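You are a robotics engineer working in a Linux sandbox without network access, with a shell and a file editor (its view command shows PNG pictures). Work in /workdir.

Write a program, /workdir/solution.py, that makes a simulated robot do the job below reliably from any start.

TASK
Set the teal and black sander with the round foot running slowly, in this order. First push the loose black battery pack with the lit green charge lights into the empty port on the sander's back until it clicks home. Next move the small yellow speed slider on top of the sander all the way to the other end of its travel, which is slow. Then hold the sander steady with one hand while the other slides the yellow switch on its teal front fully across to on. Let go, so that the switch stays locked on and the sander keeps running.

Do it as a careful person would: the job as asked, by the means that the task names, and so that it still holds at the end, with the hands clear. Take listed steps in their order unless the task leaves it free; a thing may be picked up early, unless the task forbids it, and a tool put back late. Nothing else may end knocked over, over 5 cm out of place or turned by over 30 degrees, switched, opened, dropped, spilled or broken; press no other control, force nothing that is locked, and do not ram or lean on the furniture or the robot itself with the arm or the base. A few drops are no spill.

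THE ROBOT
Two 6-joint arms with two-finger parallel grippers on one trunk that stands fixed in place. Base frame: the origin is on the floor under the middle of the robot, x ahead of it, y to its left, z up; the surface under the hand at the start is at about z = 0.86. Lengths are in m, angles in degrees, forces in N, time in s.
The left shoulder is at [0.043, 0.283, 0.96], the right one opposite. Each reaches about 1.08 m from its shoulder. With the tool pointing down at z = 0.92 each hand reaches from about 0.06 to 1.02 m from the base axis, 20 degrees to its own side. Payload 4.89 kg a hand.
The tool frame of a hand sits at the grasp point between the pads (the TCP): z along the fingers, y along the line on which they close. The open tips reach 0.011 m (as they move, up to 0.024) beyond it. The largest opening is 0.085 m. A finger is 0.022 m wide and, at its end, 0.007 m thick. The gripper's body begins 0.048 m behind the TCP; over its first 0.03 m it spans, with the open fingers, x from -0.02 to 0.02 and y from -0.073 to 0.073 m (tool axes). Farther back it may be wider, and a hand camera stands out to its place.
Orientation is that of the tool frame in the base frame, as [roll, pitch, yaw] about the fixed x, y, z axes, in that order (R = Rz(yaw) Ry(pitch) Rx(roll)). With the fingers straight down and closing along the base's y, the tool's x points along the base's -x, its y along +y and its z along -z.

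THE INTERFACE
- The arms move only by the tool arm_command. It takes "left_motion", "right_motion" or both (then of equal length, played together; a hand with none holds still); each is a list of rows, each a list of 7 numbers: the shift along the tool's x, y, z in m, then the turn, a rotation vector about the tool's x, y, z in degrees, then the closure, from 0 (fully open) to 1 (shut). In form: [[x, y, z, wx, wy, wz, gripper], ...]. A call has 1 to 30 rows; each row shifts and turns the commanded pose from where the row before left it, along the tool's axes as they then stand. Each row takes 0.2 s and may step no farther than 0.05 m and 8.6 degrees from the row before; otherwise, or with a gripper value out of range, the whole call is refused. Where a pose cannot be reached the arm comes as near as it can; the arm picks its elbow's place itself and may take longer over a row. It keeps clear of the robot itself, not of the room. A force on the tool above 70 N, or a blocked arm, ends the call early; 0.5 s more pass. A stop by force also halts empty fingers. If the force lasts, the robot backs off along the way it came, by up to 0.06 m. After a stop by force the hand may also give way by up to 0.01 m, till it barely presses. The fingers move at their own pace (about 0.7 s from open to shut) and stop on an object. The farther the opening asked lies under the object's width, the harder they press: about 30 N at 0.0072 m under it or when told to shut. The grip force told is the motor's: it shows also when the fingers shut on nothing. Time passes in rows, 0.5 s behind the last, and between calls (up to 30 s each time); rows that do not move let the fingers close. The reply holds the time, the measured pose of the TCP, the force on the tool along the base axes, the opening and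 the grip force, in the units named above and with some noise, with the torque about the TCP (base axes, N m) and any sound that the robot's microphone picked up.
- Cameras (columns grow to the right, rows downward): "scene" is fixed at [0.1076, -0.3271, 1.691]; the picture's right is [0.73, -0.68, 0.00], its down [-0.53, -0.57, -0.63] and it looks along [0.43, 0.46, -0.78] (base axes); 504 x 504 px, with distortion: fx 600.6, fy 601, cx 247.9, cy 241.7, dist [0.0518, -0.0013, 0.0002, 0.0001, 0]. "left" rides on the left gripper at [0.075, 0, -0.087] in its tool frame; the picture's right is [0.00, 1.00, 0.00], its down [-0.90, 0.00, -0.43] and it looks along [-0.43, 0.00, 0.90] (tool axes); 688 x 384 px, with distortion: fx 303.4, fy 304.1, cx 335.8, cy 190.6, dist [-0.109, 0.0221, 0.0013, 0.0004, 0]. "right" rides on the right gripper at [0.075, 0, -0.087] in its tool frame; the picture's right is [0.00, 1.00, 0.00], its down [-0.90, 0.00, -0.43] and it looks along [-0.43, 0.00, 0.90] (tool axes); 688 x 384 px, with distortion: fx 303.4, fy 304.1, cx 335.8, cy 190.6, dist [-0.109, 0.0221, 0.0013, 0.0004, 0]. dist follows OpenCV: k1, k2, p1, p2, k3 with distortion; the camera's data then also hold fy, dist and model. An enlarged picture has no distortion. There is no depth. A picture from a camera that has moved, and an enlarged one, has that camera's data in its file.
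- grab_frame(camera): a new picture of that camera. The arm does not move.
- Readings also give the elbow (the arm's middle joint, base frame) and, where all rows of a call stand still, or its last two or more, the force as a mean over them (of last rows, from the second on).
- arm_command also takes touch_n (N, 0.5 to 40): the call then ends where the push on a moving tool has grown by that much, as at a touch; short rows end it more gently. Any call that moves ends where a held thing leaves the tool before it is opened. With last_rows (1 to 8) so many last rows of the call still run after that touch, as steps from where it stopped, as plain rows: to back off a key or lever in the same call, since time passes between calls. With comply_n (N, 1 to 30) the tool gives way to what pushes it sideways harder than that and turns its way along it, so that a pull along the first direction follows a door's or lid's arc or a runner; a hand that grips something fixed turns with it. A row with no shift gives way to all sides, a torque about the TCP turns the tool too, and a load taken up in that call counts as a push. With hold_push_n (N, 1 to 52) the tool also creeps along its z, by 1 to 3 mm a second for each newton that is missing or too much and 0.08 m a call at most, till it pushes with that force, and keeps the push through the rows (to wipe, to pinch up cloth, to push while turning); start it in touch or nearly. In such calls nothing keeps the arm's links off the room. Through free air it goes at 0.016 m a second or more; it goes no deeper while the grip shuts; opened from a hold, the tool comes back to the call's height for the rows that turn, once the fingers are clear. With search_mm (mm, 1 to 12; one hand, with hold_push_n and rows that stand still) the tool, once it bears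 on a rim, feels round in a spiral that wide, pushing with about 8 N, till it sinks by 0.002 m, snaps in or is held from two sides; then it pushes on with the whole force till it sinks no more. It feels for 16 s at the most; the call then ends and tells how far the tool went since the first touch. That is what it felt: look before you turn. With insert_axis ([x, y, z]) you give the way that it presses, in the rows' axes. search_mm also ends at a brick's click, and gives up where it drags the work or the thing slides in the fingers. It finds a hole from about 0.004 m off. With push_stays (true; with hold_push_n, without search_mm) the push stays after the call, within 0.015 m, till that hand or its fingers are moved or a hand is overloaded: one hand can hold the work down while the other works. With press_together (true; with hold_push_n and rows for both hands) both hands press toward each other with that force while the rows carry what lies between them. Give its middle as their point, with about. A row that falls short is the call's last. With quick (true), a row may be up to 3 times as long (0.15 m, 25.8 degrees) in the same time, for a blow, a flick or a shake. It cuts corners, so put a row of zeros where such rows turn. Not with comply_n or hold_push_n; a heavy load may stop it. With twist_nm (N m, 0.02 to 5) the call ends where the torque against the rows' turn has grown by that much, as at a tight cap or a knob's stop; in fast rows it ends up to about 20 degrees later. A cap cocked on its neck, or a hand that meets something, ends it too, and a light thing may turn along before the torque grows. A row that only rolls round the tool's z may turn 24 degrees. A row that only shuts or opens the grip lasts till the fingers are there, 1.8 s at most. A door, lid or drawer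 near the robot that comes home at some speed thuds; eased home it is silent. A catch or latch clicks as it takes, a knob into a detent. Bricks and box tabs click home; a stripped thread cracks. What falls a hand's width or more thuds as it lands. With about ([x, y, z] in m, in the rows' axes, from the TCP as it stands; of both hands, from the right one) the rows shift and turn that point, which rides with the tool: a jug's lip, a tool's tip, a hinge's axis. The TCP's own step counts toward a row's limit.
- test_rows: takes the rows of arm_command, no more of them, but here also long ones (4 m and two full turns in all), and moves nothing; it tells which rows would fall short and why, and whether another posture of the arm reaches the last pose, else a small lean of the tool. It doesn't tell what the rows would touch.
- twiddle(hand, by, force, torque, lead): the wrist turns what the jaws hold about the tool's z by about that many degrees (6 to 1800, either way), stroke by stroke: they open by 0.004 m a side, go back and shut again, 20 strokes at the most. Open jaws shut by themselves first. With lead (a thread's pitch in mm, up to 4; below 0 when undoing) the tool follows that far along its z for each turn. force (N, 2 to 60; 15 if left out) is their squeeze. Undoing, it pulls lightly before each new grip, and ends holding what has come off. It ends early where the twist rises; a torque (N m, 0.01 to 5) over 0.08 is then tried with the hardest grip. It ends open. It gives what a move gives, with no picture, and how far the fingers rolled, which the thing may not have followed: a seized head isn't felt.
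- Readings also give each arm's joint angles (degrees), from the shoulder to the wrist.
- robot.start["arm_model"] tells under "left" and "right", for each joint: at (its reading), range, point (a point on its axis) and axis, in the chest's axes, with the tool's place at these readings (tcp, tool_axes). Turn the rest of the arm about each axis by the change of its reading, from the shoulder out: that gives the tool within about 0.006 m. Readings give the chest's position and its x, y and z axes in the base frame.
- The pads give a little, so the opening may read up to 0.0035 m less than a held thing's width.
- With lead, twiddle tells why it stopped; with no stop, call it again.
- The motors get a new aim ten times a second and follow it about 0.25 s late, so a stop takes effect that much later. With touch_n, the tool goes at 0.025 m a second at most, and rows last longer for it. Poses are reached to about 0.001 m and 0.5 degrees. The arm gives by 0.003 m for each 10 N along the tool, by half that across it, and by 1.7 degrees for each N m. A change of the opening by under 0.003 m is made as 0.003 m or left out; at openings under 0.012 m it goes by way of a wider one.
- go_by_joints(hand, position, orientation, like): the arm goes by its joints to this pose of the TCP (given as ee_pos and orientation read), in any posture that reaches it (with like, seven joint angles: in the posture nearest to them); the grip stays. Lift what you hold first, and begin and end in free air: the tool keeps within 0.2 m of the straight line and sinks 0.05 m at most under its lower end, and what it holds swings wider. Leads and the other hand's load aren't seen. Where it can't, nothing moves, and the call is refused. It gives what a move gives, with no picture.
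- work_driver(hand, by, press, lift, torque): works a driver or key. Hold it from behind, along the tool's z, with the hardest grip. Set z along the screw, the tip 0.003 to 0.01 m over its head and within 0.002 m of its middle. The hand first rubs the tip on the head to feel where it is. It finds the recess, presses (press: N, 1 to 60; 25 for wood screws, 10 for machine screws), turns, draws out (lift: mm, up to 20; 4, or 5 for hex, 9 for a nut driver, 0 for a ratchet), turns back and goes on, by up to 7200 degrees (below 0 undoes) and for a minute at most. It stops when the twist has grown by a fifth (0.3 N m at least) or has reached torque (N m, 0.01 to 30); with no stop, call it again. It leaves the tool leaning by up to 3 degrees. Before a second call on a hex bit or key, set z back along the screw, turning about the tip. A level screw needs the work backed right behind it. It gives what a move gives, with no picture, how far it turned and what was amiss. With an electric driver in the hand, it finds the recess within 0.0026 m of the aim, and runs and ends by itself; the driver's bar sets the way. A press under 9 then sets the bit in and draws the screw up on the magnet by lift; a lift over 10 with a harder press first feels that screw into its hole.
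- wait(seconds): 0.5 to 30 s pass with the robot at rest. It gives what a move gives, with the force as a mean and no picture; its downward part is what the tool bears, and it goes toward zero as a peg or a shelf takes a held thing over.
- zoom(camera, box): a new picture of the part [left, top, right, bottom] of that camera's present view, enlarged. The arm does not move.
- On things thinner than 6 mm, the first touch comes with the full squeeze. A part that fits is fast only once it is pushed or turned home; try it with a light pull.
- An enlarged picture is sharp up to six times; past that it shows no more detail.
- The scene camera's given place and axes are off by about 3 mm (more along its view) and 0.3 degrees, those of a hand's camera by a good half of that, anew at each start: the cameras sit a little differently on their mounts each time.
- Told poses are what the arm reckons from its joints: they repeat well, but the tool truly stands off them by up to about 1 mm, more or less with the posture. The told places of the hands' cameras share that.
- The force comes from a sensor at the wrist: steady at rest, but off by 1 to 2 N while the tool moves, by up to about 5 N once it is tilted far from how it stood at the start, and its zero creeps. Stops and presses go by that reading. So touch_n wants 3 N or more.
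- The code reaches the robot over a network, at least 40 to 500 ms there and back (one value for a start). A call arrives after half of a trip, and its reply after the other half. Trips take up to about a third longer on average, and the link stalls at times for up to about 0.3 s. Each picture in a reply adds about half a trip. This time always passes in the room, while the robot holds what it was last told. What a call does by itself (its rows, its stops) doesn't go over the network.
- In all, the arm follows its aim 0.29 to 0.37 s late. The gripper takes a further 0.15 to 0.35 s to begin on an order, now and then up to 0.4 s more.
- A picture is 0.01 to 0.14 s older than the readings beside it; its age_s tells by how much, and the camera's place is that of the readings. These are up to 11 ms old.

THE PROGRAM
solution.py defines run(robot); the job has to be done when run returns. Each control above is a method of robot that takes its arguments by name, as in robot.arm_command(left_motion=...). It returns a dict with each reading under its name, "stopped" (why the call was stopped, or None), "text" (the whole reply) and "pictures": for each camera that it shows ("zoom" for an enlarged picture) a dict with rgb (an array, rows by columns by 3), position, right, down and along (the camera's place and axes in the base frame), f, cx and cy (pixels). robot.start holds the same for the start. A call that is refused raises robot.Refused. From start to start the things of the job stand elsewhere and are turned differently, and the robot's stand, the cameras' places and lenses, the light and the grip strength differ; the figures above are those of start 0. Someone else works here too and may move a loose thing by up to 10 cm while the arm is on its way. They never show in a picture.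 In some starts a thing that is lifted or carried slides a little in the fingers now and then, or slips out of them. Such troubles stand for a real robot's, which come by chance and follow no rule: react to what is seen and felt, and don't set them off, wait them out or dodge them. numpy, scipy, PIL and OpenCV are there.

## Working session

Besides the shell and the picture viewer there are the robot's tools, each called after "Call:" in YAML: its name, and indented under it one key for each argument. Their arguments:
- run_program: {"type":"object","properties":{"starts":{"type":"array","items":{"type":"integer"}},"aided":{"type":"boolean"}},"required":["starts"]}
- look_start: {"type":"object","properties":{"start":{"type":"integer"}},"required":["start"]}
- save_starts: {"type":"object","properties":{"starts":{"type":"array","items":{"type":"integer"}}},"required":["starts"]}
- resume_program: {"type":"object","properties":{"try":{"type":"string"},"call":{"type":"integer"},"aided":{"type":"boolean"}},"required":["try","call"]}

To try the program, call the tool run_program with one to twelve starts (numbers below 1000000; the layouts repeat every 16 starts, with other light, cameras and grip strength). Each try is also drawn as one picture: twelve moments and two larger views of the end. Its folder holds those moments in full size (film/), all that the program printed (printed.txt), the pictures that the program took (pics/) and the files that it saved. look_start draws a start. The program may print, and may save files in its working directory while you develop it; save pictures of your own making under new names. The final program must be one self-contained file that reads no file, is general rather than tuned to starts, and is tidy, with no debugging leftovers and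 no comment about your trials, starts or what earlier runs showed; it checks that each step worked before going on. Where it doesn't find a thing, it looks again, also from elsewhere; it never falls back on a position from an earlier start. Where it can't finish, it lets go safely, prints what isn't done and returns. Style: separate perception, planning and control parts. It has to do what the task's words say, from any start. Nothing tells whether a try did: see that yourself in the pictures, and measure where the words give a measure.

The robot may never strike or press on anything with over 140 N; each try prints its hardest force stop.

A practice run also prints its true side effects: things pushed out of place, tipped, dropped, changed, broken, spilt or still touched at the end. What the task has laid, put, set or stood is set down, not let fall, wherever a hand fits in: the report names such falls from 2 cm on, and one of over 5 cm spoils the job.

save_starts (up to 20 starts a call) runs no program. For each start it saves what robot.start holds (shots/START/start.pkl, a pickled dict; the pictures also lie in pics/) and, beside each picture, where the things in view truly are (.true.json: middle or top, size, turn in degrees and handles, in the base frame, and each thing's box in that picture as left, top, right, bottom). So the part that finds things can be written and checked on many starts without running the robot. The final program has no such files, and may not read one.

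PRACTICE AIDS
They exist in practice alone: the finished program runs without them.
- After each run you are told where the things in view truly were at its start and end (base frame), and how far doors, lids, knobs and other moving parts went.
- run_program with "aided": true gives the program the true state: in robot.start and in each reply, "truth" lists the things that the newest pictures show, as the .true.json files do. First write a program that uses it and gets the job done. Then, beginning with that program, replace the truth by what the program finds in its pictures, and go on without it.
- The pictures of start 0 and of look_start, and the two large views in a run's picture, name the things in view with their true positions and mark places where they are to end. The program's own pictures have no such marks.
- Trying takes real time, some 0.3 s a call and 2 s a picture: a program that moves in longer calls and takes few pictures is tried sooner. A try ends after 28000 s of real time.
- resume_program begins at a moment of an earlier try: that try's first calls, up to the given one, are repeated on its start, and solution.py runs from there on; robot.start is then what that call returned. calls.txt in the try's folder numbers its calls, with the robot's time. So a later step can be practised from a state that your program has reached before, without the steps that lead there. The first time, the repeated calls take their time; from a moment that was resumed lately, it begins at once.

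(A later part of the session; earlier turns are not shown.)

View /workdir/v/scene1.png

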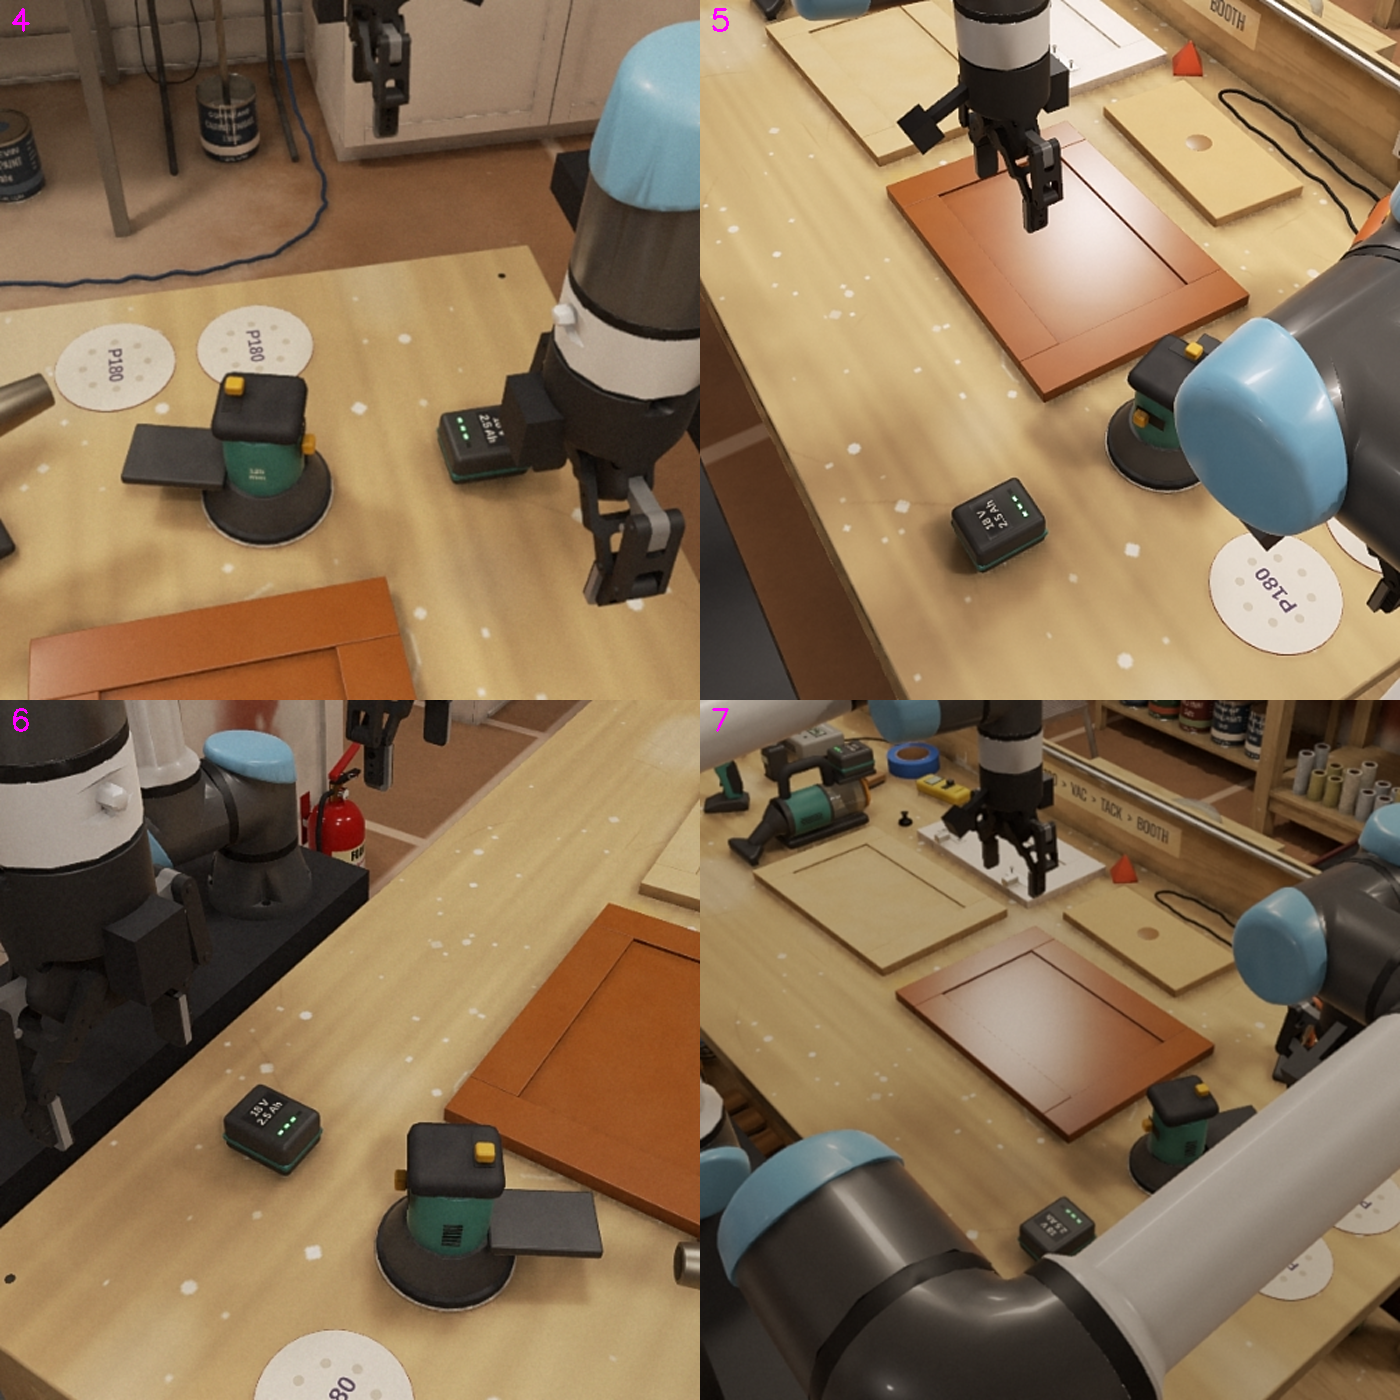

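View /workdir/v/scene3.png

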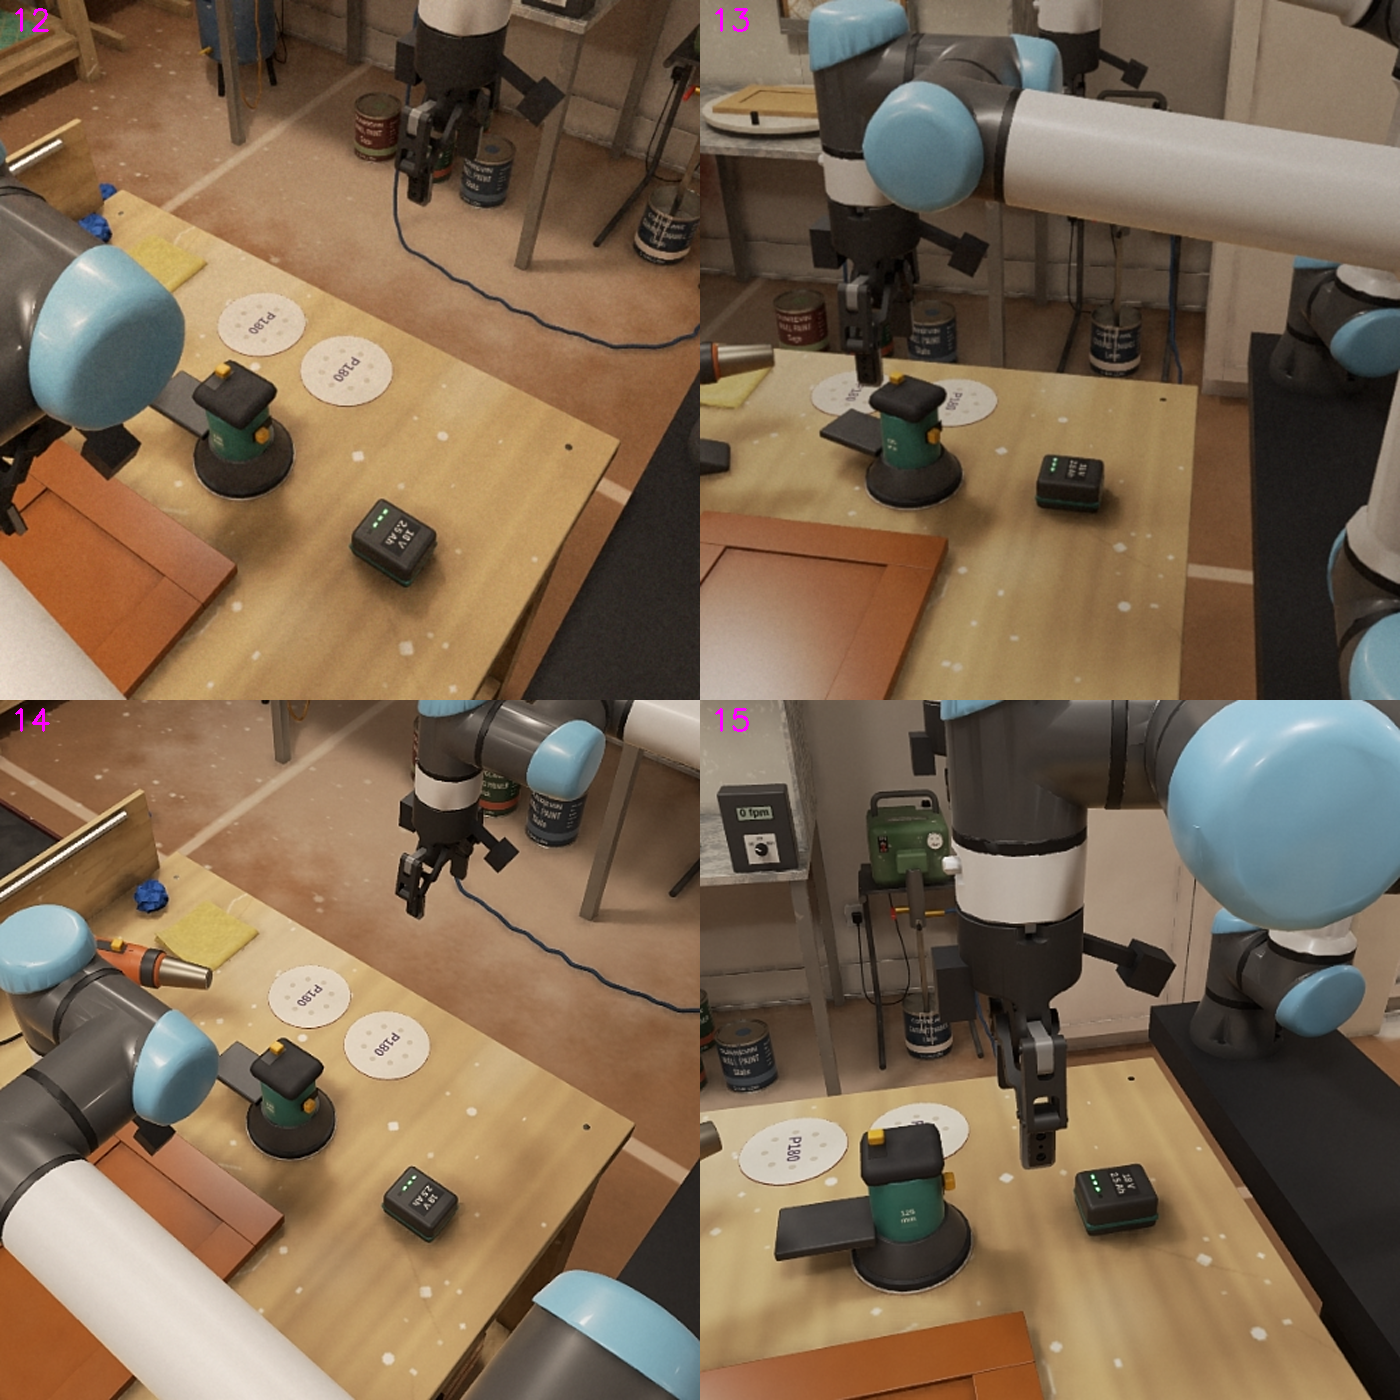

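```bash
mkdir -p /workdir/dev; cd /workdir; cat > dev/base.py <<'EOF'
import numpy as np, cv2, pickle, math
from scipy.spatial.transform import Rotation as Rot

def rot_of(rpy): return Rot.from_euler('xyz', rpy, degrees=True).as_matrix()
def rz(d): return Rot.from_euler('z', d, degrees=True).as_matrix()
def ry(d): return Rot.from_euler('y', d, degrees=True).as_matrix()
def rx(d): return Rot.from_euler('x', d, degrees=True).as_matrix()
DOWN = np.diag([-1., 1., -1.])

class Arms:
    def __init__(s, robot):
        s.r = robot; s.last = robot.start
        s.cmd = {h: s.pose(h) for h in ('left', 'right')}
        s.grip = {h: float(np.clip(1 - s.last[h+'_opening']/0.085, 0, 1)) for h in ('left', 'right')}
    def pose(s, h):
        return np.array(s.last[h+'_ee_pos']), rot_of(s.last[h+'_orientation'])
    def rows(s, h, way, grip=None, step=0.04, turn=8.0, n=None):
        p, R = s.cmd[h]; g = s.grip[h] if grip is None else grip
        out = []
        for (q, Q) in way:
            q = np.array(q, float)
            rv = Rot.from_matrix(R.T @ Q).as_rotvec()
            k = n or max(1, math.ceil(np.linalg.norm(q-p)/step), math.ceil(np.degrees(np.linalg.norm(rv))/turn))
            dR = Rot.from_rotvec(rv/k).as_matrix()
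            for i in range(k):
                out.append([*(R.T @ (q-p)/k), *np.degrees(rv/k), g]); R = R @ dR
            p, R = q, Q
        return [[float(x) for x in r] for r in out]
    def move(s, left=None, right=None, lg=None, rg=None, step=0.04, turn=8.0, hold=0, **kw):
        rows = {}
        for h, way, g in (('left', left, lg), ('right', right, rg)):
            if way is None and g is None: continue
            if way is None: way = [s.cmd[h]]
            if isinstance(way, tuple): way = [way]
            rows[h] = s.rows(h, way, g, step, turn)
            if g is not None: s.grip[h] = g
            s.cmd[h] = (np.array(way[-1][0], float), way[-1][1])
        n = max(len(r) for r in rows.values()) + hold
        for h in rows: rows[h] += [[0,0,0,0,0,0,s.grip[h]]]*(n-len(rows[h]))
        for i in range(0, n, 30):
            s.last = s.r.arm_command(**{h+'_motion': r[i:i+30] for h, r in rows.items()}, **kw)
            if s.last['stopped']:
                for h in rows: s.cmd[h] = s.pose(h)
                break
        return s.last
    def show(s, tag=''):
        l = s.last
        print(tag, 't', l['t'], 'stopped', l['stopped'])
        for h in ('left', 'right'):
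            print('   ', h, l[h+'_ee_pos'], l[h+'_orientation'], 'err', np.round(np.array(l[h+'_ee_pos'])-s.cmd[h][0], 4), 'F', l[h+'_contact_force'], 'T', l[h+'_torque'], 'open', l[h+'_opening'], l[h+'_grasp_force'], l[h+'_joint angles'])

def look_pose(target, R, dist):
    along = R @ np.array([-0.43, 0, 0.903])
    return np.array(target) - along*dist - R @ np.array([0.075, 0, -0.087]), R
def truth(rep, name):
    for t in rep['truth']['things'] if isinstance(rep['truth'], dict) else rep['truth']:
        if t['name'] == name: return t
EOF
cat > dev/e1.py <<'EOF'
def run(robot):
    A = Arms(robot)
    print(robot.start['truth'])
    foot = np.array([0.62, 0, 0.862]); bat = np.array([0.4, 0, 0.882])
    r = A.move(left=([0.45, 0.35, 1.2], DOWN), right=look_pose(bat, DOWN, 0.2)); A.show('a')
    print(r['text']); print(r.keys(), r['pictures'].keys())
    z = robot.zoom(camera='right', box=[236, 90, 436, 290]); print(z['text'], {k: v for k, v in z['pictures']['zoom'].items() if k != 'rgb'})
    # battery from behind and side
    for yaw in (90, 170):
        R = rz(yaw) @ DOWN
        r = A.move(right=look_pose(bat, R, 0.2)); A.show('b')
        z = robot.zoom(camera='right', box=[236, 90, 436, 290])
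    R = rz(90) @ DOWN
    r = A.move(right=([0.5, -0.1, 1.15], R)); A.show('c')
    r = A.move(right=look_pose(foot+[0.04, 0, 0.08], R, 0.28)); A.show('c')
    z = robot.zoom(camera='right', box=[186, 40, 486, 340])
    R = rz(150) @ DOWN
    r = A.move(right=look_pose(foot+[0.06, 0, 0.06], R, 0.30)); A.show('d')
    z = robot.zoom(camera='right', box=[186, 40, 486, 340])
    R = rz(90) @ ry(-35) @ DOWN
    r = A.move(right=([0.64, -0.15, 1.12], rz(90)@DOWN)); A.show('e')
    r = A.move(right=look_pose(foot+[0.04, 0, 0.06], R, 0.28)); A.show('e')
    z = robot.zoom(camera='right', box=[186, 40, 486, 340])
    R = rz(125) @ ry(-35) @ DOWN
    r = A.move(right=look_pose(foot+[0.06, 0, 0.06], R, 0.28)); A.show('f')
    z = robot.zoom(camera='right', box=[186, 40, 486, 340])
    R = rz(20) @ ry(-35) @ DOWN
    r = A.move(right=[look_pose(foot+[0.04, 0, 0.06], rz(70) @ ry(-35) @ DOWN, 0.28), look_pose(foot+[0.0, 0, 0.08], R, 0.28)]); A.show('g')
    z = robot.zoom(camera='right', box=[186, 40, 486, 340])
EOF
cat dev/base.py dev/e1.py > solution.py
```

```text
(no output)
```

Call:
run_program:
  starts: [15]
  aided: true

```text
start 15: the program ran to its end; ended at 31 s after 18 calls; force stops 0; side effects: none; picture: runs/002_start15/film.png
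truly, at the start (base frame, m): sander middle [0.653, 0.0, 0.929], turned -90.0 degrees; sander speed slider middle [0.642, -0.007, 1.002], slid to 0.014 (shut 0.0, open 0.014); sander switch middle [0.578, 0.007, 0.947], slid to 0.0 (shut 0.0, open 0.014); battery pack middle [0.4, 0.0, 0.882], turned 90.0 degrees; used sanding disc middle [0.62, 0.0, 0.861], turned 90.0 degrees; varnished door middle [0.675, 0.335, 0.869], turned 90.0 degrees; new sanding disc middle [0.6, -0.19, 0.861], turned 90.0 degrees; new sanding disc middle [0.75, -0.19, 0.861], turned 90.0 degrees; heat gun middle [0.875, 0.008, 0.949], turned -65.0 degrees
truly, at the end (base frame, m): sander middle [0.653, 0.0, 0.929], turned -90.0 degrees; sander speed slider middle [0.642, -0.007, 1.002], slid to 0.014 (shut 0.0, open 0.014); sander switch middle [0.578, 0.007, 0.947], slid to 0.0 (shut 0.0, open 0.014); battery pack middle [0.4, 0.0, 0.882], turned 90.0 degrees; used sanding disc middle [0.62, 0.0, 0.861], turned 90.0 degrees; new sanding disc middle [0.6, -0.19, 0.861], turned 90.0 degrees; new sanding disc middle [0.75, -0.19, 0.861], turned 90.0 degrees; varnished door middle [0.675, 0.335, 0.869], turned 90.0 degrees; heat gun switch middle [0.9, 0.02, 1.044], slid to 0.0 (shut 0.0, open 0.024); heat gun middle [0.875, 0.008, 0.949], turned -65.0 degrees
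truly, parts that move: sander speed slider slides from 0 (shut) to 14 (open) mm: 14 at the start, 14 to 14 on the way, 14 at the end; sander switch slides from 0 (shut) to 14 (open) mm: 0 at the start, 0 to 0 on the way, 0 at the end; heat gun switch slides from 0 (shut) to 24 (open) mm: 0 at the start, 0 to 0 on the way, 0 at the end
80.0, -0.1, -89.9] err [ 0.     -0.0002  0.    ] F [-0.1, -0.1, -0.1] T [0.0, 0.01, -0.01] open 0.0853 0.1 [21.8, 4.8, 0.0, 83.9, 88.6, 90.1, -68.3]
c t 15.8 stopped None
    left [0.4502, 0.3501, 1.1997] [180.0, 0.0, 180.0] err [ 0.0002  0.0001 -0.0003] F [-0.4, 0.3, 0.4] T [-0.06, -0.07, -0.01] open 0.0853 0.2 [-9.6, -15.3, 0.0, 94.8, 79.4, 90.0, -9.6]
    right [0.6593, -0.046, 1.1081] [179.9, -0.1, -90.0] err [-0.0007 -0.0006  0.0003] F [0.1, -0.1, 0.0] T [0.0, 0.01, 0.03] open 0.0853 0.0 [21.1, 28.5, 0.0, 59.1, 87.4, 90.0, -68.9]
d t 18.9 stopped None
    left [0.4501, 0.35, 1.1997] [180.0, 0.0, 180.0] err [ 0.0001  0.     -0.0003] F [-0.2, 0.4, 0.4] T [-0.08, -0.03, -0.01] open 0.0853 0.0 [-9.6, -15.3, 0.0, 94.8, 79.4, 90.0, -9.6]
    right [0.7267, -0.0275, 1.1077] [179.9, 0.0, -29.8] err [-0.0001 -0.0005  0.0018] F [-0.2, -0.5, -0.5] T [0.04, -0.02, 0.0] open 0.0853 0.1 [20.5, 40.5, 0.0, 39.8, 80.2, 90.1, -129.7]
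e t 21.9 stopped None
    left [0.4501, 0.3499, 1.1997] [180.0, 0.0, 180.0] err [ 0.0001 -0.0001 -0.0003] F [-0.3, 0.6, 0.6] T [-0.11, -0.04, 0.0] open 0.0853 0.0 [-9.6, -15.3, 0.0, 94.8, 79.4, 90.0, -9.6]
    right [0.6395, -0.1505, 1.1212] [-179.9, 0.2, -89.9] err [-0.0005 -0.0005  0.0012] F [0.3, -0.1, -0.2] T [0.0, 0.05, 0.01] open 0.0853 0.0 [12.8, 18.1, 0.0, 72.0, 90.3, 89.8, -77.3]
e t 23.9 stopped None
    left [0.4501, 0.3499, 1.1998] [180.0, 0.0, 180.0] err [ 0.0001 -0.0001 -0.0002] F [-0.2, 0.3, 0.8] T [-0.07, -0.04, -0.01] open 0.0853 0.1 [-9.6, -15.3, 0.0, 94.8, 79.4, 90.0, -9.6]
    right [0.6599, -0.1329, 1.0338] [179.9, 34.9, -90.2] err [-0.0001 -0.0006  0.002 ] F [2.9, 1.4, -1.9] T [0.0, 0.38, 0.28] open 0.0853 0.1 [1.4, 18.5, 0.0, 91.4, 110.9, 55.1, -88.0]
f t 26.5 stopped None
    left [0.45, 0.3501, 1.1998] [180.0, 0.0, 180.0] err [ 0.      0.0001 -0.0002] F [0.1, 0.3, 0.4] T [-0.05, 0.01, 0.0] open 0.0853 0.1 [-9.6, -15.3, 0.0, 94.8, 79.4, 90.0, -9.6]
    right [0.7557, -0.1083, 1.0332] [179.8, 35.0, -55.1] err [-0.0002  0.0001  0.0014] F [2.9, -0.2, -1.1] T [0.11, 0.42, 0.22] open 0.0853 0.1 [4.7, 45.5, 0.0, 43.4, 69.4, 60.4, -125.5]
g t 30.8 stopped None
    left [0.45, 0.35, 1.1997] [180.0, 0.0, 180.0] err [ 0.      0.     -0.0003] F [0.3, 0.3, 0.1] T [-0.07, 0.05, -0.02] open 0.0853 0.1 [-9.6, -15.3, 0.0, 94.8, 79.4, 90.0, -9.6]
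    right [0.496, -0.0455, 1.0539] [179.9, 35.2, -160.2] err [ 0.0003 -0.0002  0.0021] F [-0.1, 2.7, -2.2] T [-0.33, -0.13, -0.17] open 0.0853 0.1 [29.6, 0.2, 0.0, 118.8, 153.9, 95.5, 8.0]
```

```bash
cd /workdir; ls -R runs/002_start15; head -c 6000 runs/002_start15/printed.txt | tail -c 4300; cat runs/002_start15/calls.txt | cut -c1-200
```

```text
runs/002_start15:
calls.txt
film
film.png
pics
printed.txt
solution.py

runs/002_start15/film:
00_0s.png
01_6s.png
02_6s.png
03_14s.png
04_14s.png
05_19s.png
06_19s.png
07_24s.png
08_24s.png
09_31s.png
10_31s.png
11_31s.png

runs/002_start15/pics:
000_left.json
000_left.png
000_right.json
000_right.png
000_scene.json
000_scene.png
002_zoom.json
002_zoom.png
005_zoom.json
005_zoom.png
007_zoom.json
007_zoom.png
011_zoom.json
011_zoom.png
014_zoom.json
014_zoom.png
018_zoom.json
018_zoom.png
020_zoom.json
020_zoom.png
023_zoom.json
023_zoom.png
 open 0.0853 0.1 [37.4, 8.1, 0.0, 106.5, 114.5, 90.1, 37.4]
t: 2.7
left_ee_pos: [0.4501, 0.35, 1.1997]
left_orientation: [180.0, 0.0, 180.0]
left_contact_force: [-0.2, -0.3, 0.3]
left_torque: [0.03, -0.03, 0.02]
left_opening: 0.0853
left_grasp_force: 0.1
left_joint angles: [-9.6, -15.3, 0.0, 94.7, 79.4, 90.0, -9.6]
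left_elbow: [-0.0498, 0.394, 1.3699]
right_ee_pos: [0.3882, -0.0002, 0.9757]
right_orientation: [-179.9, 0.0, 180.0]
right_contact_force: [0.6, -0.1, -0.2]
right_torque: [0.01, 0.1, 0.0]
right_opening: 0.0853
right_grasp_force: 0.1
right_joint angles: [37.4, 8.1, 0.0, 106.5, 114.5, 90.1, 37.4]
right_elbow: [0.1031, -0.3777, 1.3809]
left joints allow a turn about the tool's z of: [160.0, -180.0]
right joints allow a turn about the tool's z of: [130.0, -210.0]
chest position: [-0.0002, 0.0001, 0.96]
chest axes: [[1.0, 0.0, 0.0], [0.0, 1.0, -0.0001], [0.0, 0.0001, 1.0]]
dict_keys(['stopped', 'text', 't', 'left_ee_pos', 'left_orientation', 'left_contact_force', 'left_torque', 'left_opening', 'left_grasp_force', 'left_joint angles', 'left_elbow', 'right_ee_pos', 'right_orientation', 'right_contact_force', 'right_torque', 'right_opening', 'right_grasp_force', 'right_joint angles', 'right_elbow', "left joints allow a turn about the tool's z of", "right joints allow a turn about the tool's z of", 'chest position', 'chest axes', 'truth', 'pictures']) dict_keys([])
1.87 times; it has an f, cx and cy of its own {'position': array([ 3.1320e-01, -6.0000e-04,  1.0625e+00]), 'right': array([ 4.e-04,  1.e+00, -6.e-04]), 'down': array([ 9.026e-01, -2.000e-04,  4.305e-01]), 'along': array([ 4.305e-01, -8.000e-04, -9.026e-01]), 'f': 567.3, 'cx': 343.7, 'cy': 192.6, 'age_s': 0.043}
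b t 6.5 stopped None
    left [0.4501, 0.35, 1.1997] [180.0, 0.0, 180.0] err [ 0.0001  0.     -0.0003] F [0.0, 0.1, 0.2] T [-0.02, 0.0, 0.01] open 0.0853 0.0 [-9.6, -15.3, 0.0, 94.8, 79.4, 90.0, -9.6]
    right [0.4, -0.0115, 0.9757] [179.8, 0.1, -89.9] err [ 0.     -0.0005  0.0001] F [-0.2, -0.1, -0.3] T [-0.01, -0.02, -0.02] open 0.0853 0.1 [35.5, 7.9, 0.0, 106.7, 114.4, 89.8, -54.5]
b t 10.1 stopped None
    left [0.4501, 0.35, 1.1997] [180.0, 0.0, 180.0] err [ 0.0001  0.     -0.0003] F [0.1, 0.2, 0.2] T [-0.04, 0.01, 0.01] open 0.0853 0.0 [-9.6, -15.3, 0.0, 94.8, 79.4, 90.0, -9.6]
    right [0.4111, -0.0024, 0.9758] [179.8, -0.1, -10.0] err [ 0.0003 -0.0005  0.0002] F [0.0, -0.1, 0.1] T [-0.01, 0.0, -0.01] open 0.0853 0.0 [35.8, 9.7, 0.0, 104.5, 114.2, 90.2, -134.2]
c t 13.8 stopped None
    left [0.4501, 0.3499, 1.1997] [180.0, 0.0, 180.0] err [ 0.0001 -0.0001 -0.0003] F [0.0, -0.1, 0.5] T [-0.01, -0.01, 0.01] open 0.0853 0.0 [-9.6, -15.3, 0.0, 94.8, 79.4, 90.0, -9.6]
    right [0.5, -0.1002, 1.15] [-180.0, -0.1, -89.9] err [ 0.     -0.0002  0.    ] F [-0.1, -0.1, -0.1] T [0.0, 0.01, -0.01] open 0.0853 0.1 [21.8, 4.8, 0.0, 83.9, 88.6, 90.1, -68.3]
c t 15.8 stopped None
    left [0.4502, 0.3501, 1.1997] [180.0, 0.0, 180.0] err [ 0.0002  0.0001 -0.0003] F [-0.4, 0.3, 0.4] T [-0.06, -0.07, -0.01] open 0.0853 0.2 [-9.6, -15.3, 0.0, 94.8, 79.4, 90.0, -9.6]
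    right [0.6593, -0.046, 1.1081] [179.9, -0.1, -90.0] err [-0.0007 -0.0006  0.0003] F [0.1, -0.1, 0.0] T [0.0, 0.01, 0.03] open 0.0853 0.0 [21.1, 28.5, 0.0, 59.1, 87.4, 90.0, -68.9]
d t 18.9 stopped None
    left [0.4501, 0.35, 1.1997] [180.0, 0.0, 180.0] err [ 0.0001  0.     -0.0003] F [-0.2, 0.4, 0.4] T [-0.08, -0.03, -0.01] open 0.0853 0.0 [-9.6, -15.3, 0.0, 94.8, 79.4, 90.0, -9.6]
    right [0.7267, -0.0275, 1.1077] [179.9, 0.0, -29.8] err [-0.0001 -0.0005  0.0018] F [-0.2, -0.5, -0.5] T [0.04, -0.02, 0.0] open 0.0853 0.1 [20.5, 40.5, 0.0, 39.8, 80.2, 90.1, -129.7]
e t 21.9 stopped None
    left [0.4501, 0.3499, 1.1997] [180.0, 0.0, 180.0] err [ 0.0001 -0.0001 -0.0003] F [-0.3, 0.6, 0.6] T [-0.11, -0.04, 0.0] open 0.0853 0.0 [-9.6, -15.3, 0.0, 94.8, 79.4, 90.0, -9.6]
    right [0.6395, -0.1505, 1.1212] [-179.9, 0.2, -89.9] err [-0.0005 -0.0005  0.0012] F [0.3, -0.1, -0.2] T [0.0, 0.05, 0.01] open 0.0853 0.0 [12.8, 18.1, 0.0, 72.0, 90.3, 89.8, -77.3]
e t 23.9 stopped None
    left [0.4501, 0.3499, 1.1998] [180.0, 0.0, 180.0] err [ 0.0001 -0.0001 -0.0002] F [-0.2, 0.3, 0.8] T [-0.07, -0.04, -0.01] open 0.0853 0.1 [-9.6, -15.3, 0.0, 94.8, 79.4, 90.0, -9.6]
    right [0.6599, -0.1329, 1.0338] [179.1 2.7 s arm_command
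2 3.0 s zoom
3 6.5 s arm_command
4 6.8 s zoom
5 10.1 s arm_command
6 10.4 s zoom
7 13.8 s arm_command
8 15.8 s arm_command
9 16.1 s zoom
10 18.9 s arm_command
11 19.1 s zoom
12 21.9 s arm_command
13 23.9 s arm_command
14 24.2 s zoom
15 26.5 s arm_command
16 26.8 s zoom
17 30.8 s arm_command
18 31.1 s zoom
```

View /workdir/runs/002_start15/film.png

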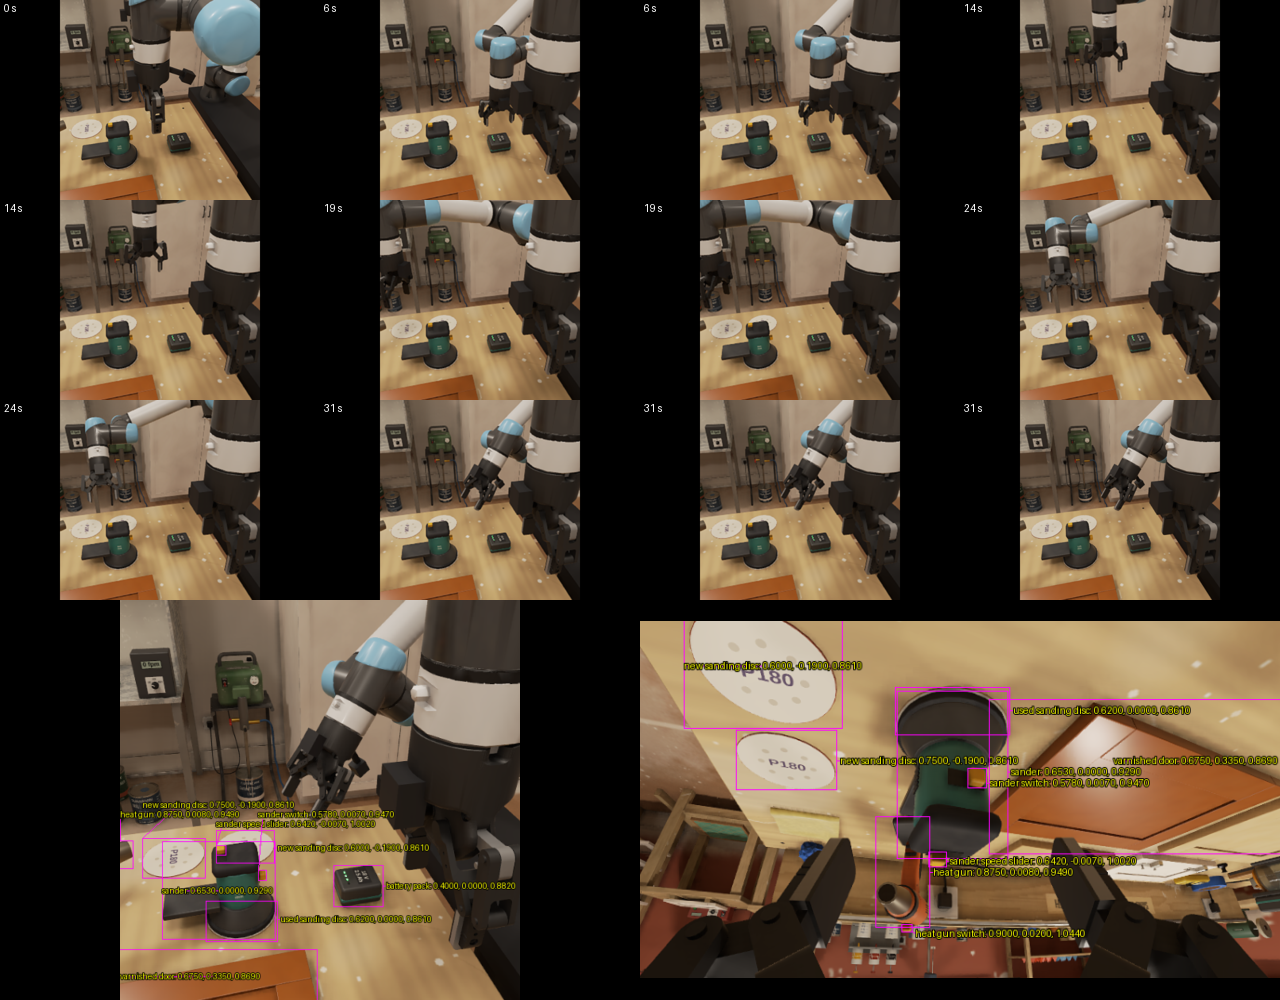

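```bash
cd /workdir; python3 -c "
import cv2,glob,numpy as np
fs=sorted(glob.glob('runs/002_start15/pics/*zoom.png'))
ims=[cv2.imread(f)[::-1,::-1] for f in fs]
print([i.shape for i in ims])
ims=[(255*(i/255.)**0.7).astype('uint8') for i in ims]
cv2.imwrite('v/a.png',np.vstack([np.hstack(ims[i:i+2]) for i in range(0,8,2)]))
"
```

```text
[(382, 688, 3), (382, 688, 3), (382, 688, 3), (382, 688, 3), (382, 688, 3), (382, 688, 3), (382, 688, 3), (382, 688, 3)]
```

View /workdir/v/a.png

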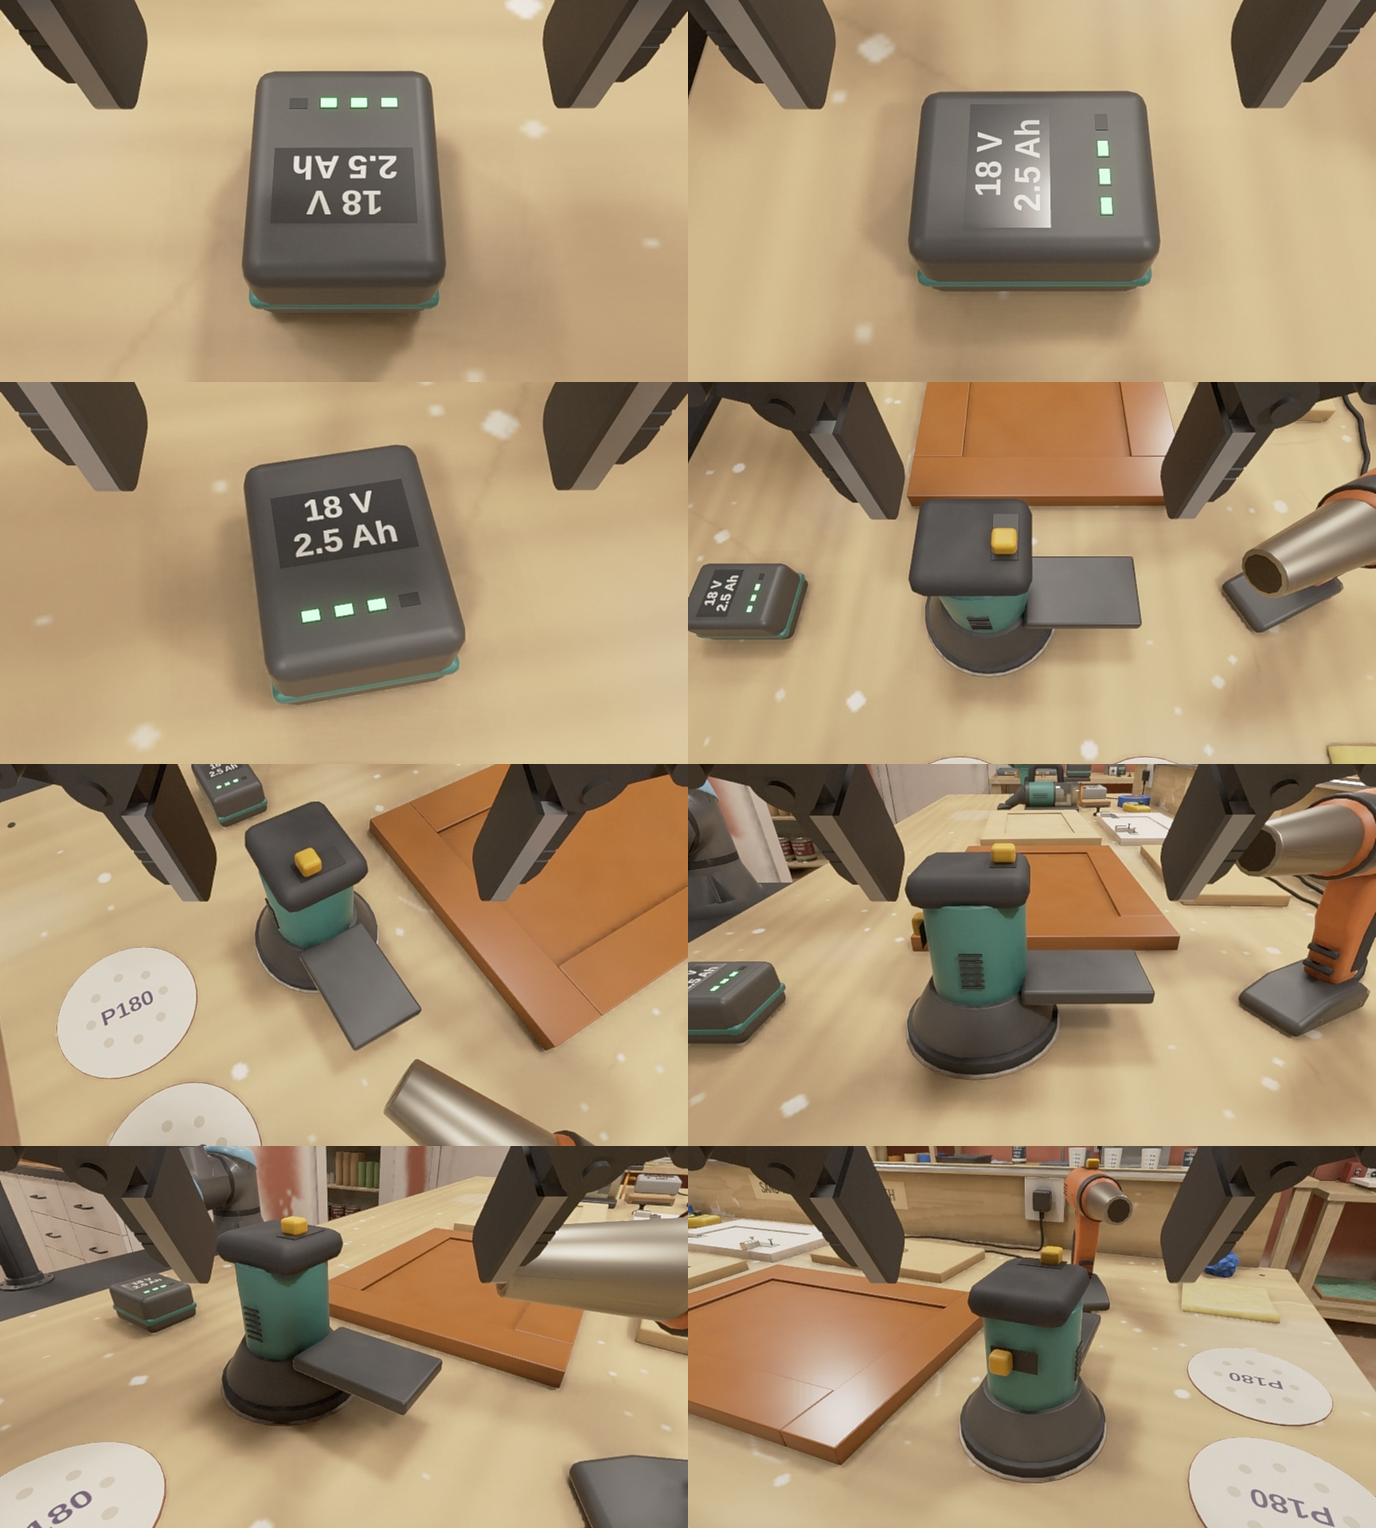

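```bash
cd /workdir; cat > dev/tl.py <<'EOF'
import cv2,glob,numpy as np,json
def load(f):
    c=json.load(open(f.replace('.png','.json'))); c={k:(np.array(v) if isinstance(v,list) else v) for k,v in c.items()}
    c['bgr']=cv2.imread(f); c['rgb']=c['bgr'][...,::-1].copy(); return c
def ray(c,u,v):
    x,y=(u-c['cx'])/c['f'],(v-c['cy'])/c.get('fy',c['f'])
    if 'dist' in c:
        K=np.array([[c['f'],0,c['cx']],[0,c['fy'],c['cy']],[0,0,1]])
        x,y=cv2.undistortPoints(np.array([[[u,v]]],float),K,np.array(c['dist'],float))[0,0]
    d=c['right']*x+c['down']*y+c['along']; return d/np.linalg.norm(d)
def proj(c,P):
    d=np.asarray(P,float)-c['position']; z=d@c['along']; x=d@c['right']/z; y=d@c['down']/z
    if 'dist' in c:
        k1,k2,p1,p2,k3=c['dist']; r=x*x+y*y; s=1+k1*r+k2*r*r
        x,y=x*s+2*p1*x*y+p2*(r+2*x*x),y*s+p1*(r+2*y*y)+2*p2*x*y
    return np.stack([x*c['f']+c['cx'],y*c.get('fy',c['f'])+c['cy']],-1)
def tri(obs):
    A=np.zeros((3,3));b=np.zeros(3)
    for c,u,v in obs:
        d=ray(c,u,v);M=np.eye(3)-np.outer(d,d);A+=M;b+=M@c['position']
    P=np.linalg.solve(A,b)
    return P,[float(np.round(np.linalg.norm(proj(c,P)-[u,v]),1)) for c,u,v in obs]
def plane(c,u,v,ax,val):
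    d=ray(c,u,v); return c['position']+d*(val-c['position'][ax])/d[ax]
EOF
python3 -c "
import sys; sys.path.insert(0,'dev')
from tl import *
np.set_printoptions(precision=4,suppress=True)
fs=sorted(glob.glob('runs/002_start15/pics/*zoom.png')); C=[load(f) for f in fs]
def o(i,X,Y):
    x=X-688*(i%2); y=Y-382*(i//2); return (C[i],687-x,381-y)
print('plate far right top',tri([o(3,1140,624),o(4,356,1047),o(5,1153,993),o(6,404,1406)]))
print('plate far left top',tri([o(3,1133,557),o(4,420,1012),o(5,1137,952),o(6,441,1361)]))
print('plate near right top',tri([o(3,1026,623),o(4,301,951),o(5,1023,991),o(6,295,1355)]))
print('plate far right bottom',tri([o(5,1153,1002),o(6,403,1413)]))
print('slider',tri([o(3,1004,539),o(4,308,859),o(5,1003,848),o(6,294,1221),o(7,1052,1250)]))
for k,(a,b,c) in enumerate([((389,102),(1106,206),(310,615)),((359,102),(1104,176),(344,609)),((329,102),(1103,148),(377,604)),((298,103),(1101,122),(409,599))]):
    print('led',tri([o(0,*a),o(1,*b),o(2,*c)]))
"
```

```text
plate far right top (array([ 0.7478, -0.0304,  0.9063]), [1.8, 1.8, 0.4, 0.4])
plate far left top (array([0.7496, 0.0286, 0.9081]), [0.5, 0.9, 2.0, 1.8])
plate near right top (array([ 0.6548, -0.0301,  0.9092]), [2.2, 1.5, 1.1, 1.7])
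plate far right bottom (array([ 0.748 , -0.0321,  0.9008]), [1.1, 1.2])
slider (array([ 0.6431, -0.0079,  1.0042]), [1.8, 1.9, 0.9, 0.7, 0.9])
led (array([ 0.4226, -0.0158,  0.9015]), [1.3, 1.4, 2.3])
led (array([ 0.4225, -0.0055,  0.9017]), [1.8, 1.3, 2.7])
led (array([0.4227, 0.0047, 0.9016]), [2.0, 1.4, 2.8])
led (array([0.4227, 0.015 , 0.901 ]), [1.3, 1.5, 2.2])
```

```bash
cd /workdir; cat > dev/e2.py <<'EOF'
def run(robot):
    A = Arms(robot)
    foot = np.array([0.62, 0, 0.862])
    def zoom(cam, w, dy=0):
        robot.zoom(camera=cam, box=[336-w/2, 190+dy-w*0.279, 336+w/2, 190+dy+w*0.279])
    # right hand seen from the side by the left camera
    RL = rz(-90) @ ry(-64.5) @ DOWN
    A.move(left=([0.45, 0.3, 1.15], rz(-90) @ DOWN), right=([0.45, -0.15, 1.1], DOWN))
    A.move(left=look_pose([0.45, -0.15, 1.19], RL, 0.5), hold=3); A.show('a')
    zoom('left', 400)
    A.move(rg=1.0, hold=6); zoom('left', 400)
    A.move(right=([0.45, -0.15, 1.1], rz(90) @ DOWN), hold=3); zoom('left', 400)
    A.move(rg=0.27, hold=6); zoom('left', 400); A.show('b')
    A.move(rg=0.0, left=([0.45, 0.35, 1.2], rz(-90) @ DOWN))
    # sander from the right side, level
    R = rz(90) @ ry(-50) @ DOWN
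    A.move(right=([0.62, -0.25, 1.12], rz(90) @ ry(-30) @ DOWN))
    A.move(right=look_pose(foot+[0.03, 0, 0.07], R, 0.36), hold=3); A.show('c'); zoom('right', 230)
    A.move(right=([0.62, -0.2, 1.15], rz(90) @ ry(-10) @ DOWN))
    R = rz(90) @ ry(25.5) @ DOWN
    A.move(right=look_pose(foot+[0.03, 0, 0.10], R, 0.33), hold=3); A.show('d'); zoom('right', 230)
    R = ry(-50) @ DOWN
    A.move(right=[([0.45, -0.05, 1.15], DOWN), look_pose(foot+[0.0, 0, 0.08], R, 0.36)], hold=3); A.show('e'); zoom('right', 240)
    R = ry(25.5) @ DOWN
    A.move(right=[([0.5, -0.0, 1.15], DOWN), look_pose(foot+[0.03, 0, 0.10], R, 0.36)], hold=3); A.show('f'); zoom('right', 340)
    R = ry(25.5) @ DOWN
    A.move(right=[look_pose([0.4, 0, 0.904], R, 0.3), look_pose([0.4, 0, 0.904], R, 0.22)], hold=3); A.show('g'); zoom('right', 230)
    R = rz(90) @ ry(-45) @ DOWN
    A.move(right=[([0.4, -0.15, 1.1], rz(90) @ DOWN), look_pose([0.4, 0, 0.882], R, 0.35)], hold=3); A.show('h'); zoom('right', 120)
EOF
cat dev/base.py dev/e2.py > solution.py
```

```text
(no output)
```

Call:
run_program:
  starts: [15]
  aided: true

```text
start 15: the program ran to its end; ended at 52 s after 24 calls; force stops 0; side effects: none; picture: runs/003_start15/film.png
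truly, at the start (base frame, m): sander middle [0.653, 0.0, 0.929], turned -90.0 degrees; sander speed slider middle [0.642, -0.007, 1.002], slid to 0.014 (shut 0.0, open 0.014); sander switch middle [0.578, 0.007, 0.947], slid to 0.0 (shut 0.0, open 0.014); battery pack middle [0.4, 0.0, 0.882], turned 90.0 degrees; used sanding disc middle [0.62, 0.0, 0.861], turned 90.0 degrees; varnished door middle [0.675, 0.335, 0.869], turned 90.0 degrees; new sanding disc middle [0.6, -0.19, 0.861], turned 90.0 degrees; new sanding disc middle [0.75, -0.19, 0.861], turned 90.0 degrees; heat gun middle [0.875, 0.008, 0.949], turned -65.0 degrees
truly, at the end (base frame, m): sander middle [0.653, 0.0, 0.929], turned -90.0 degrees; sander speed slider middle [0.642, -0.007, 1.002], slid to 0.014 (shut 0.0, open 0.014); sander switch middle [0.578, 0.007, 0.947], slid to 0.0 (shut 0.0, open 0.014); battery pack middle [0.4, 0.0, 0.882], turned 90.0 degrees; new sanding disc middle [0.6, -0.19, 0.861], turned 90.0 degrees; used sanding disc middle [0.62, 0.0, 0.861], turned 90.0 degrees; new sanding disc middle [0.75, -0.19, 0.861], turned 90.0 degrees; varnished door middle [0.675, 0.335, 0.869], turned 90.0 degrees
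truly, parts that move: sander speed slider slides from 0 (shut) to 14 (open) mm: 14 at the start, 14 to 14 on the way, 14 at the end; sander switch slides from 0 (shut) to 14 (open) mm: 0 at the start, 0 to 0 on the way, 0 at the end
] [179.9, 0.1, -90.1] err [-0.0001 -0.0001  0.    ] F [0.4, -0.4, 0.3] T [0.05, 0.05, 0.0] open 0.0619 0.0 [18.2, -4.7, 0.0, 100.7, 96.0, 89.9, -71.6]
c t 26.3 stopped None
    left [0.4501, 0.3502, 1.2001] [180.0, 0.0, 90.0] err [0.0001 0.0002 0.0001] F [-0.5, 0.3, 0.4] T [-0.07, -0.04, 0.01] open 0.0853 0.1 [-9.6, -15.3, 0.0, 94.7, 79.4, 90.0, -99.6]
    right [0.6499, -0.2338, 1.0243] [-179.9, 49.9, -90.1] err [-0.0001 -0.0001  0.0004] F [3.3, 2.2, -2.9] T [0.11, 0.37, 0.42] open 0.0853 0.1 [-13.1, 16.4, 0.0, 98.0, 99.6, 41.7, -109.6]
d t 31.2 stopped None
    left [0.45, 0.3499, 1.2003] [180.0, 0.0, 90.1] err [ 0.     -0.0001  0.0003] F [0.0, -0.3, 0.2] T [0.01, 0.0, 0.01] open 0.0853 0.2 [-9.6, -15.3, 0.0, 94.7, 79.4, 90.0, -99.5]
    right [0.6463, 0.0086, 1.1778] [-179.8, -22.1, -90.0] err [-0.0037 -0.0219 -0.0034] F [-1.8, -0.5, 1.4] T [0.12, -0.27, 0.06] open 0.0853 0.1 [31.7, 55.0, 0.0, 1.1, 44.2, 108.7, -56.3]
e t 37.1 stopped None
    left [0.4501, 0.35, 1.2002] [180.0, 0.0, 90.1] err [0.0001 0.     0.0002] F [0.0, 0.1, 0.4] T [-0.04, 0.0, 0.01] open 0.0853 0.1 [-9.6, -15.3, 0.0, 94.7, 79.4, 90.0, -99.5]
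    right [0.3833, -0.0139, 1.0289] [174.3, 49.9, 175.8] err [-0.003  -0.0139 -0.005 ] F [-1.4, 3.9, -2.3] T [-0.43, -0.36, -0.4] open 0.0853 0.1 [52.1, 3.6, 0.0, 128.3, 170.1, 125.3, 41.1]
f t 41.2 stopped None
    left [0.4502, 0.35, 1.2002] [180.0, 0.0, 90.1] err [0.0002 0.     0.0002] F [-0.1, 0.1, 0.3] T [-0.05, -0.01, 0.0] open 0.0853 0.1 [-9.6, -15.3, 0.0, 94.7, 79.4, 90.0, -99.5]
    right [0.6365, -0.0238, 1.1923] [176.2, -19.5, -178.7] err [-0.044  -0.0238 -0.0189] F [0.6, -0.6, 0.4] T [0.11, 0.05, -0.01] open 0.0853 0.1 [20.0, 50.9, 0.0, 4.7, 38.2, 80.2, 17.9]
g t 45.5 stopped None
    left [0.4502, 0.3499, 1.2002] [180.0, 0.0, 90.1] err [ 0.0002 -0.0001  0.0002] F [-0.5, 0.4, 0.5] T [-0.1, -0.07, 0.01] open 0.0853 0.1 [-9.6, -15.3, 0.0, 94.7, 79.4, 90.0, -99.5]
    right [0.4082, -0.011, 0.9699] [176.3, -19.5, -178.7] err [-0.0222 -0.011  -0.0433] F [1.2, -1.6, 0.3] T [0.22, 0.13, -0.07] open 0.0853 0.0 [29.3, 14.7, 0.0, 97.3, 96.3, 77.6, 27.0]
h t 51.1 stopped None
    left [0.4502, 0.3498, 1.2002] [180.0, 0.0, 90.1] err [ 0.0002 -0.0002  0.0002] F [0.1, -0.3, 0.4] T [0.02, 0.0, 0.0] open 0.0853 0.0 [-9.6, -15.3, 0.0, 94.7, 79.4, 90.0, -99.5]
    right [0.3806, -0.2237, 0.9314] [-171.4, 48.3, -83.9] err [-0.0194 -0.0084 -0.0592] F [3.0, 2.7, -2.9] T [0.03, 0.35, 0.36] open 0.0853 0.0 [-23.3, -18.0, 0.0, 145.8, 108.4, 44.3, -123.8]
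```

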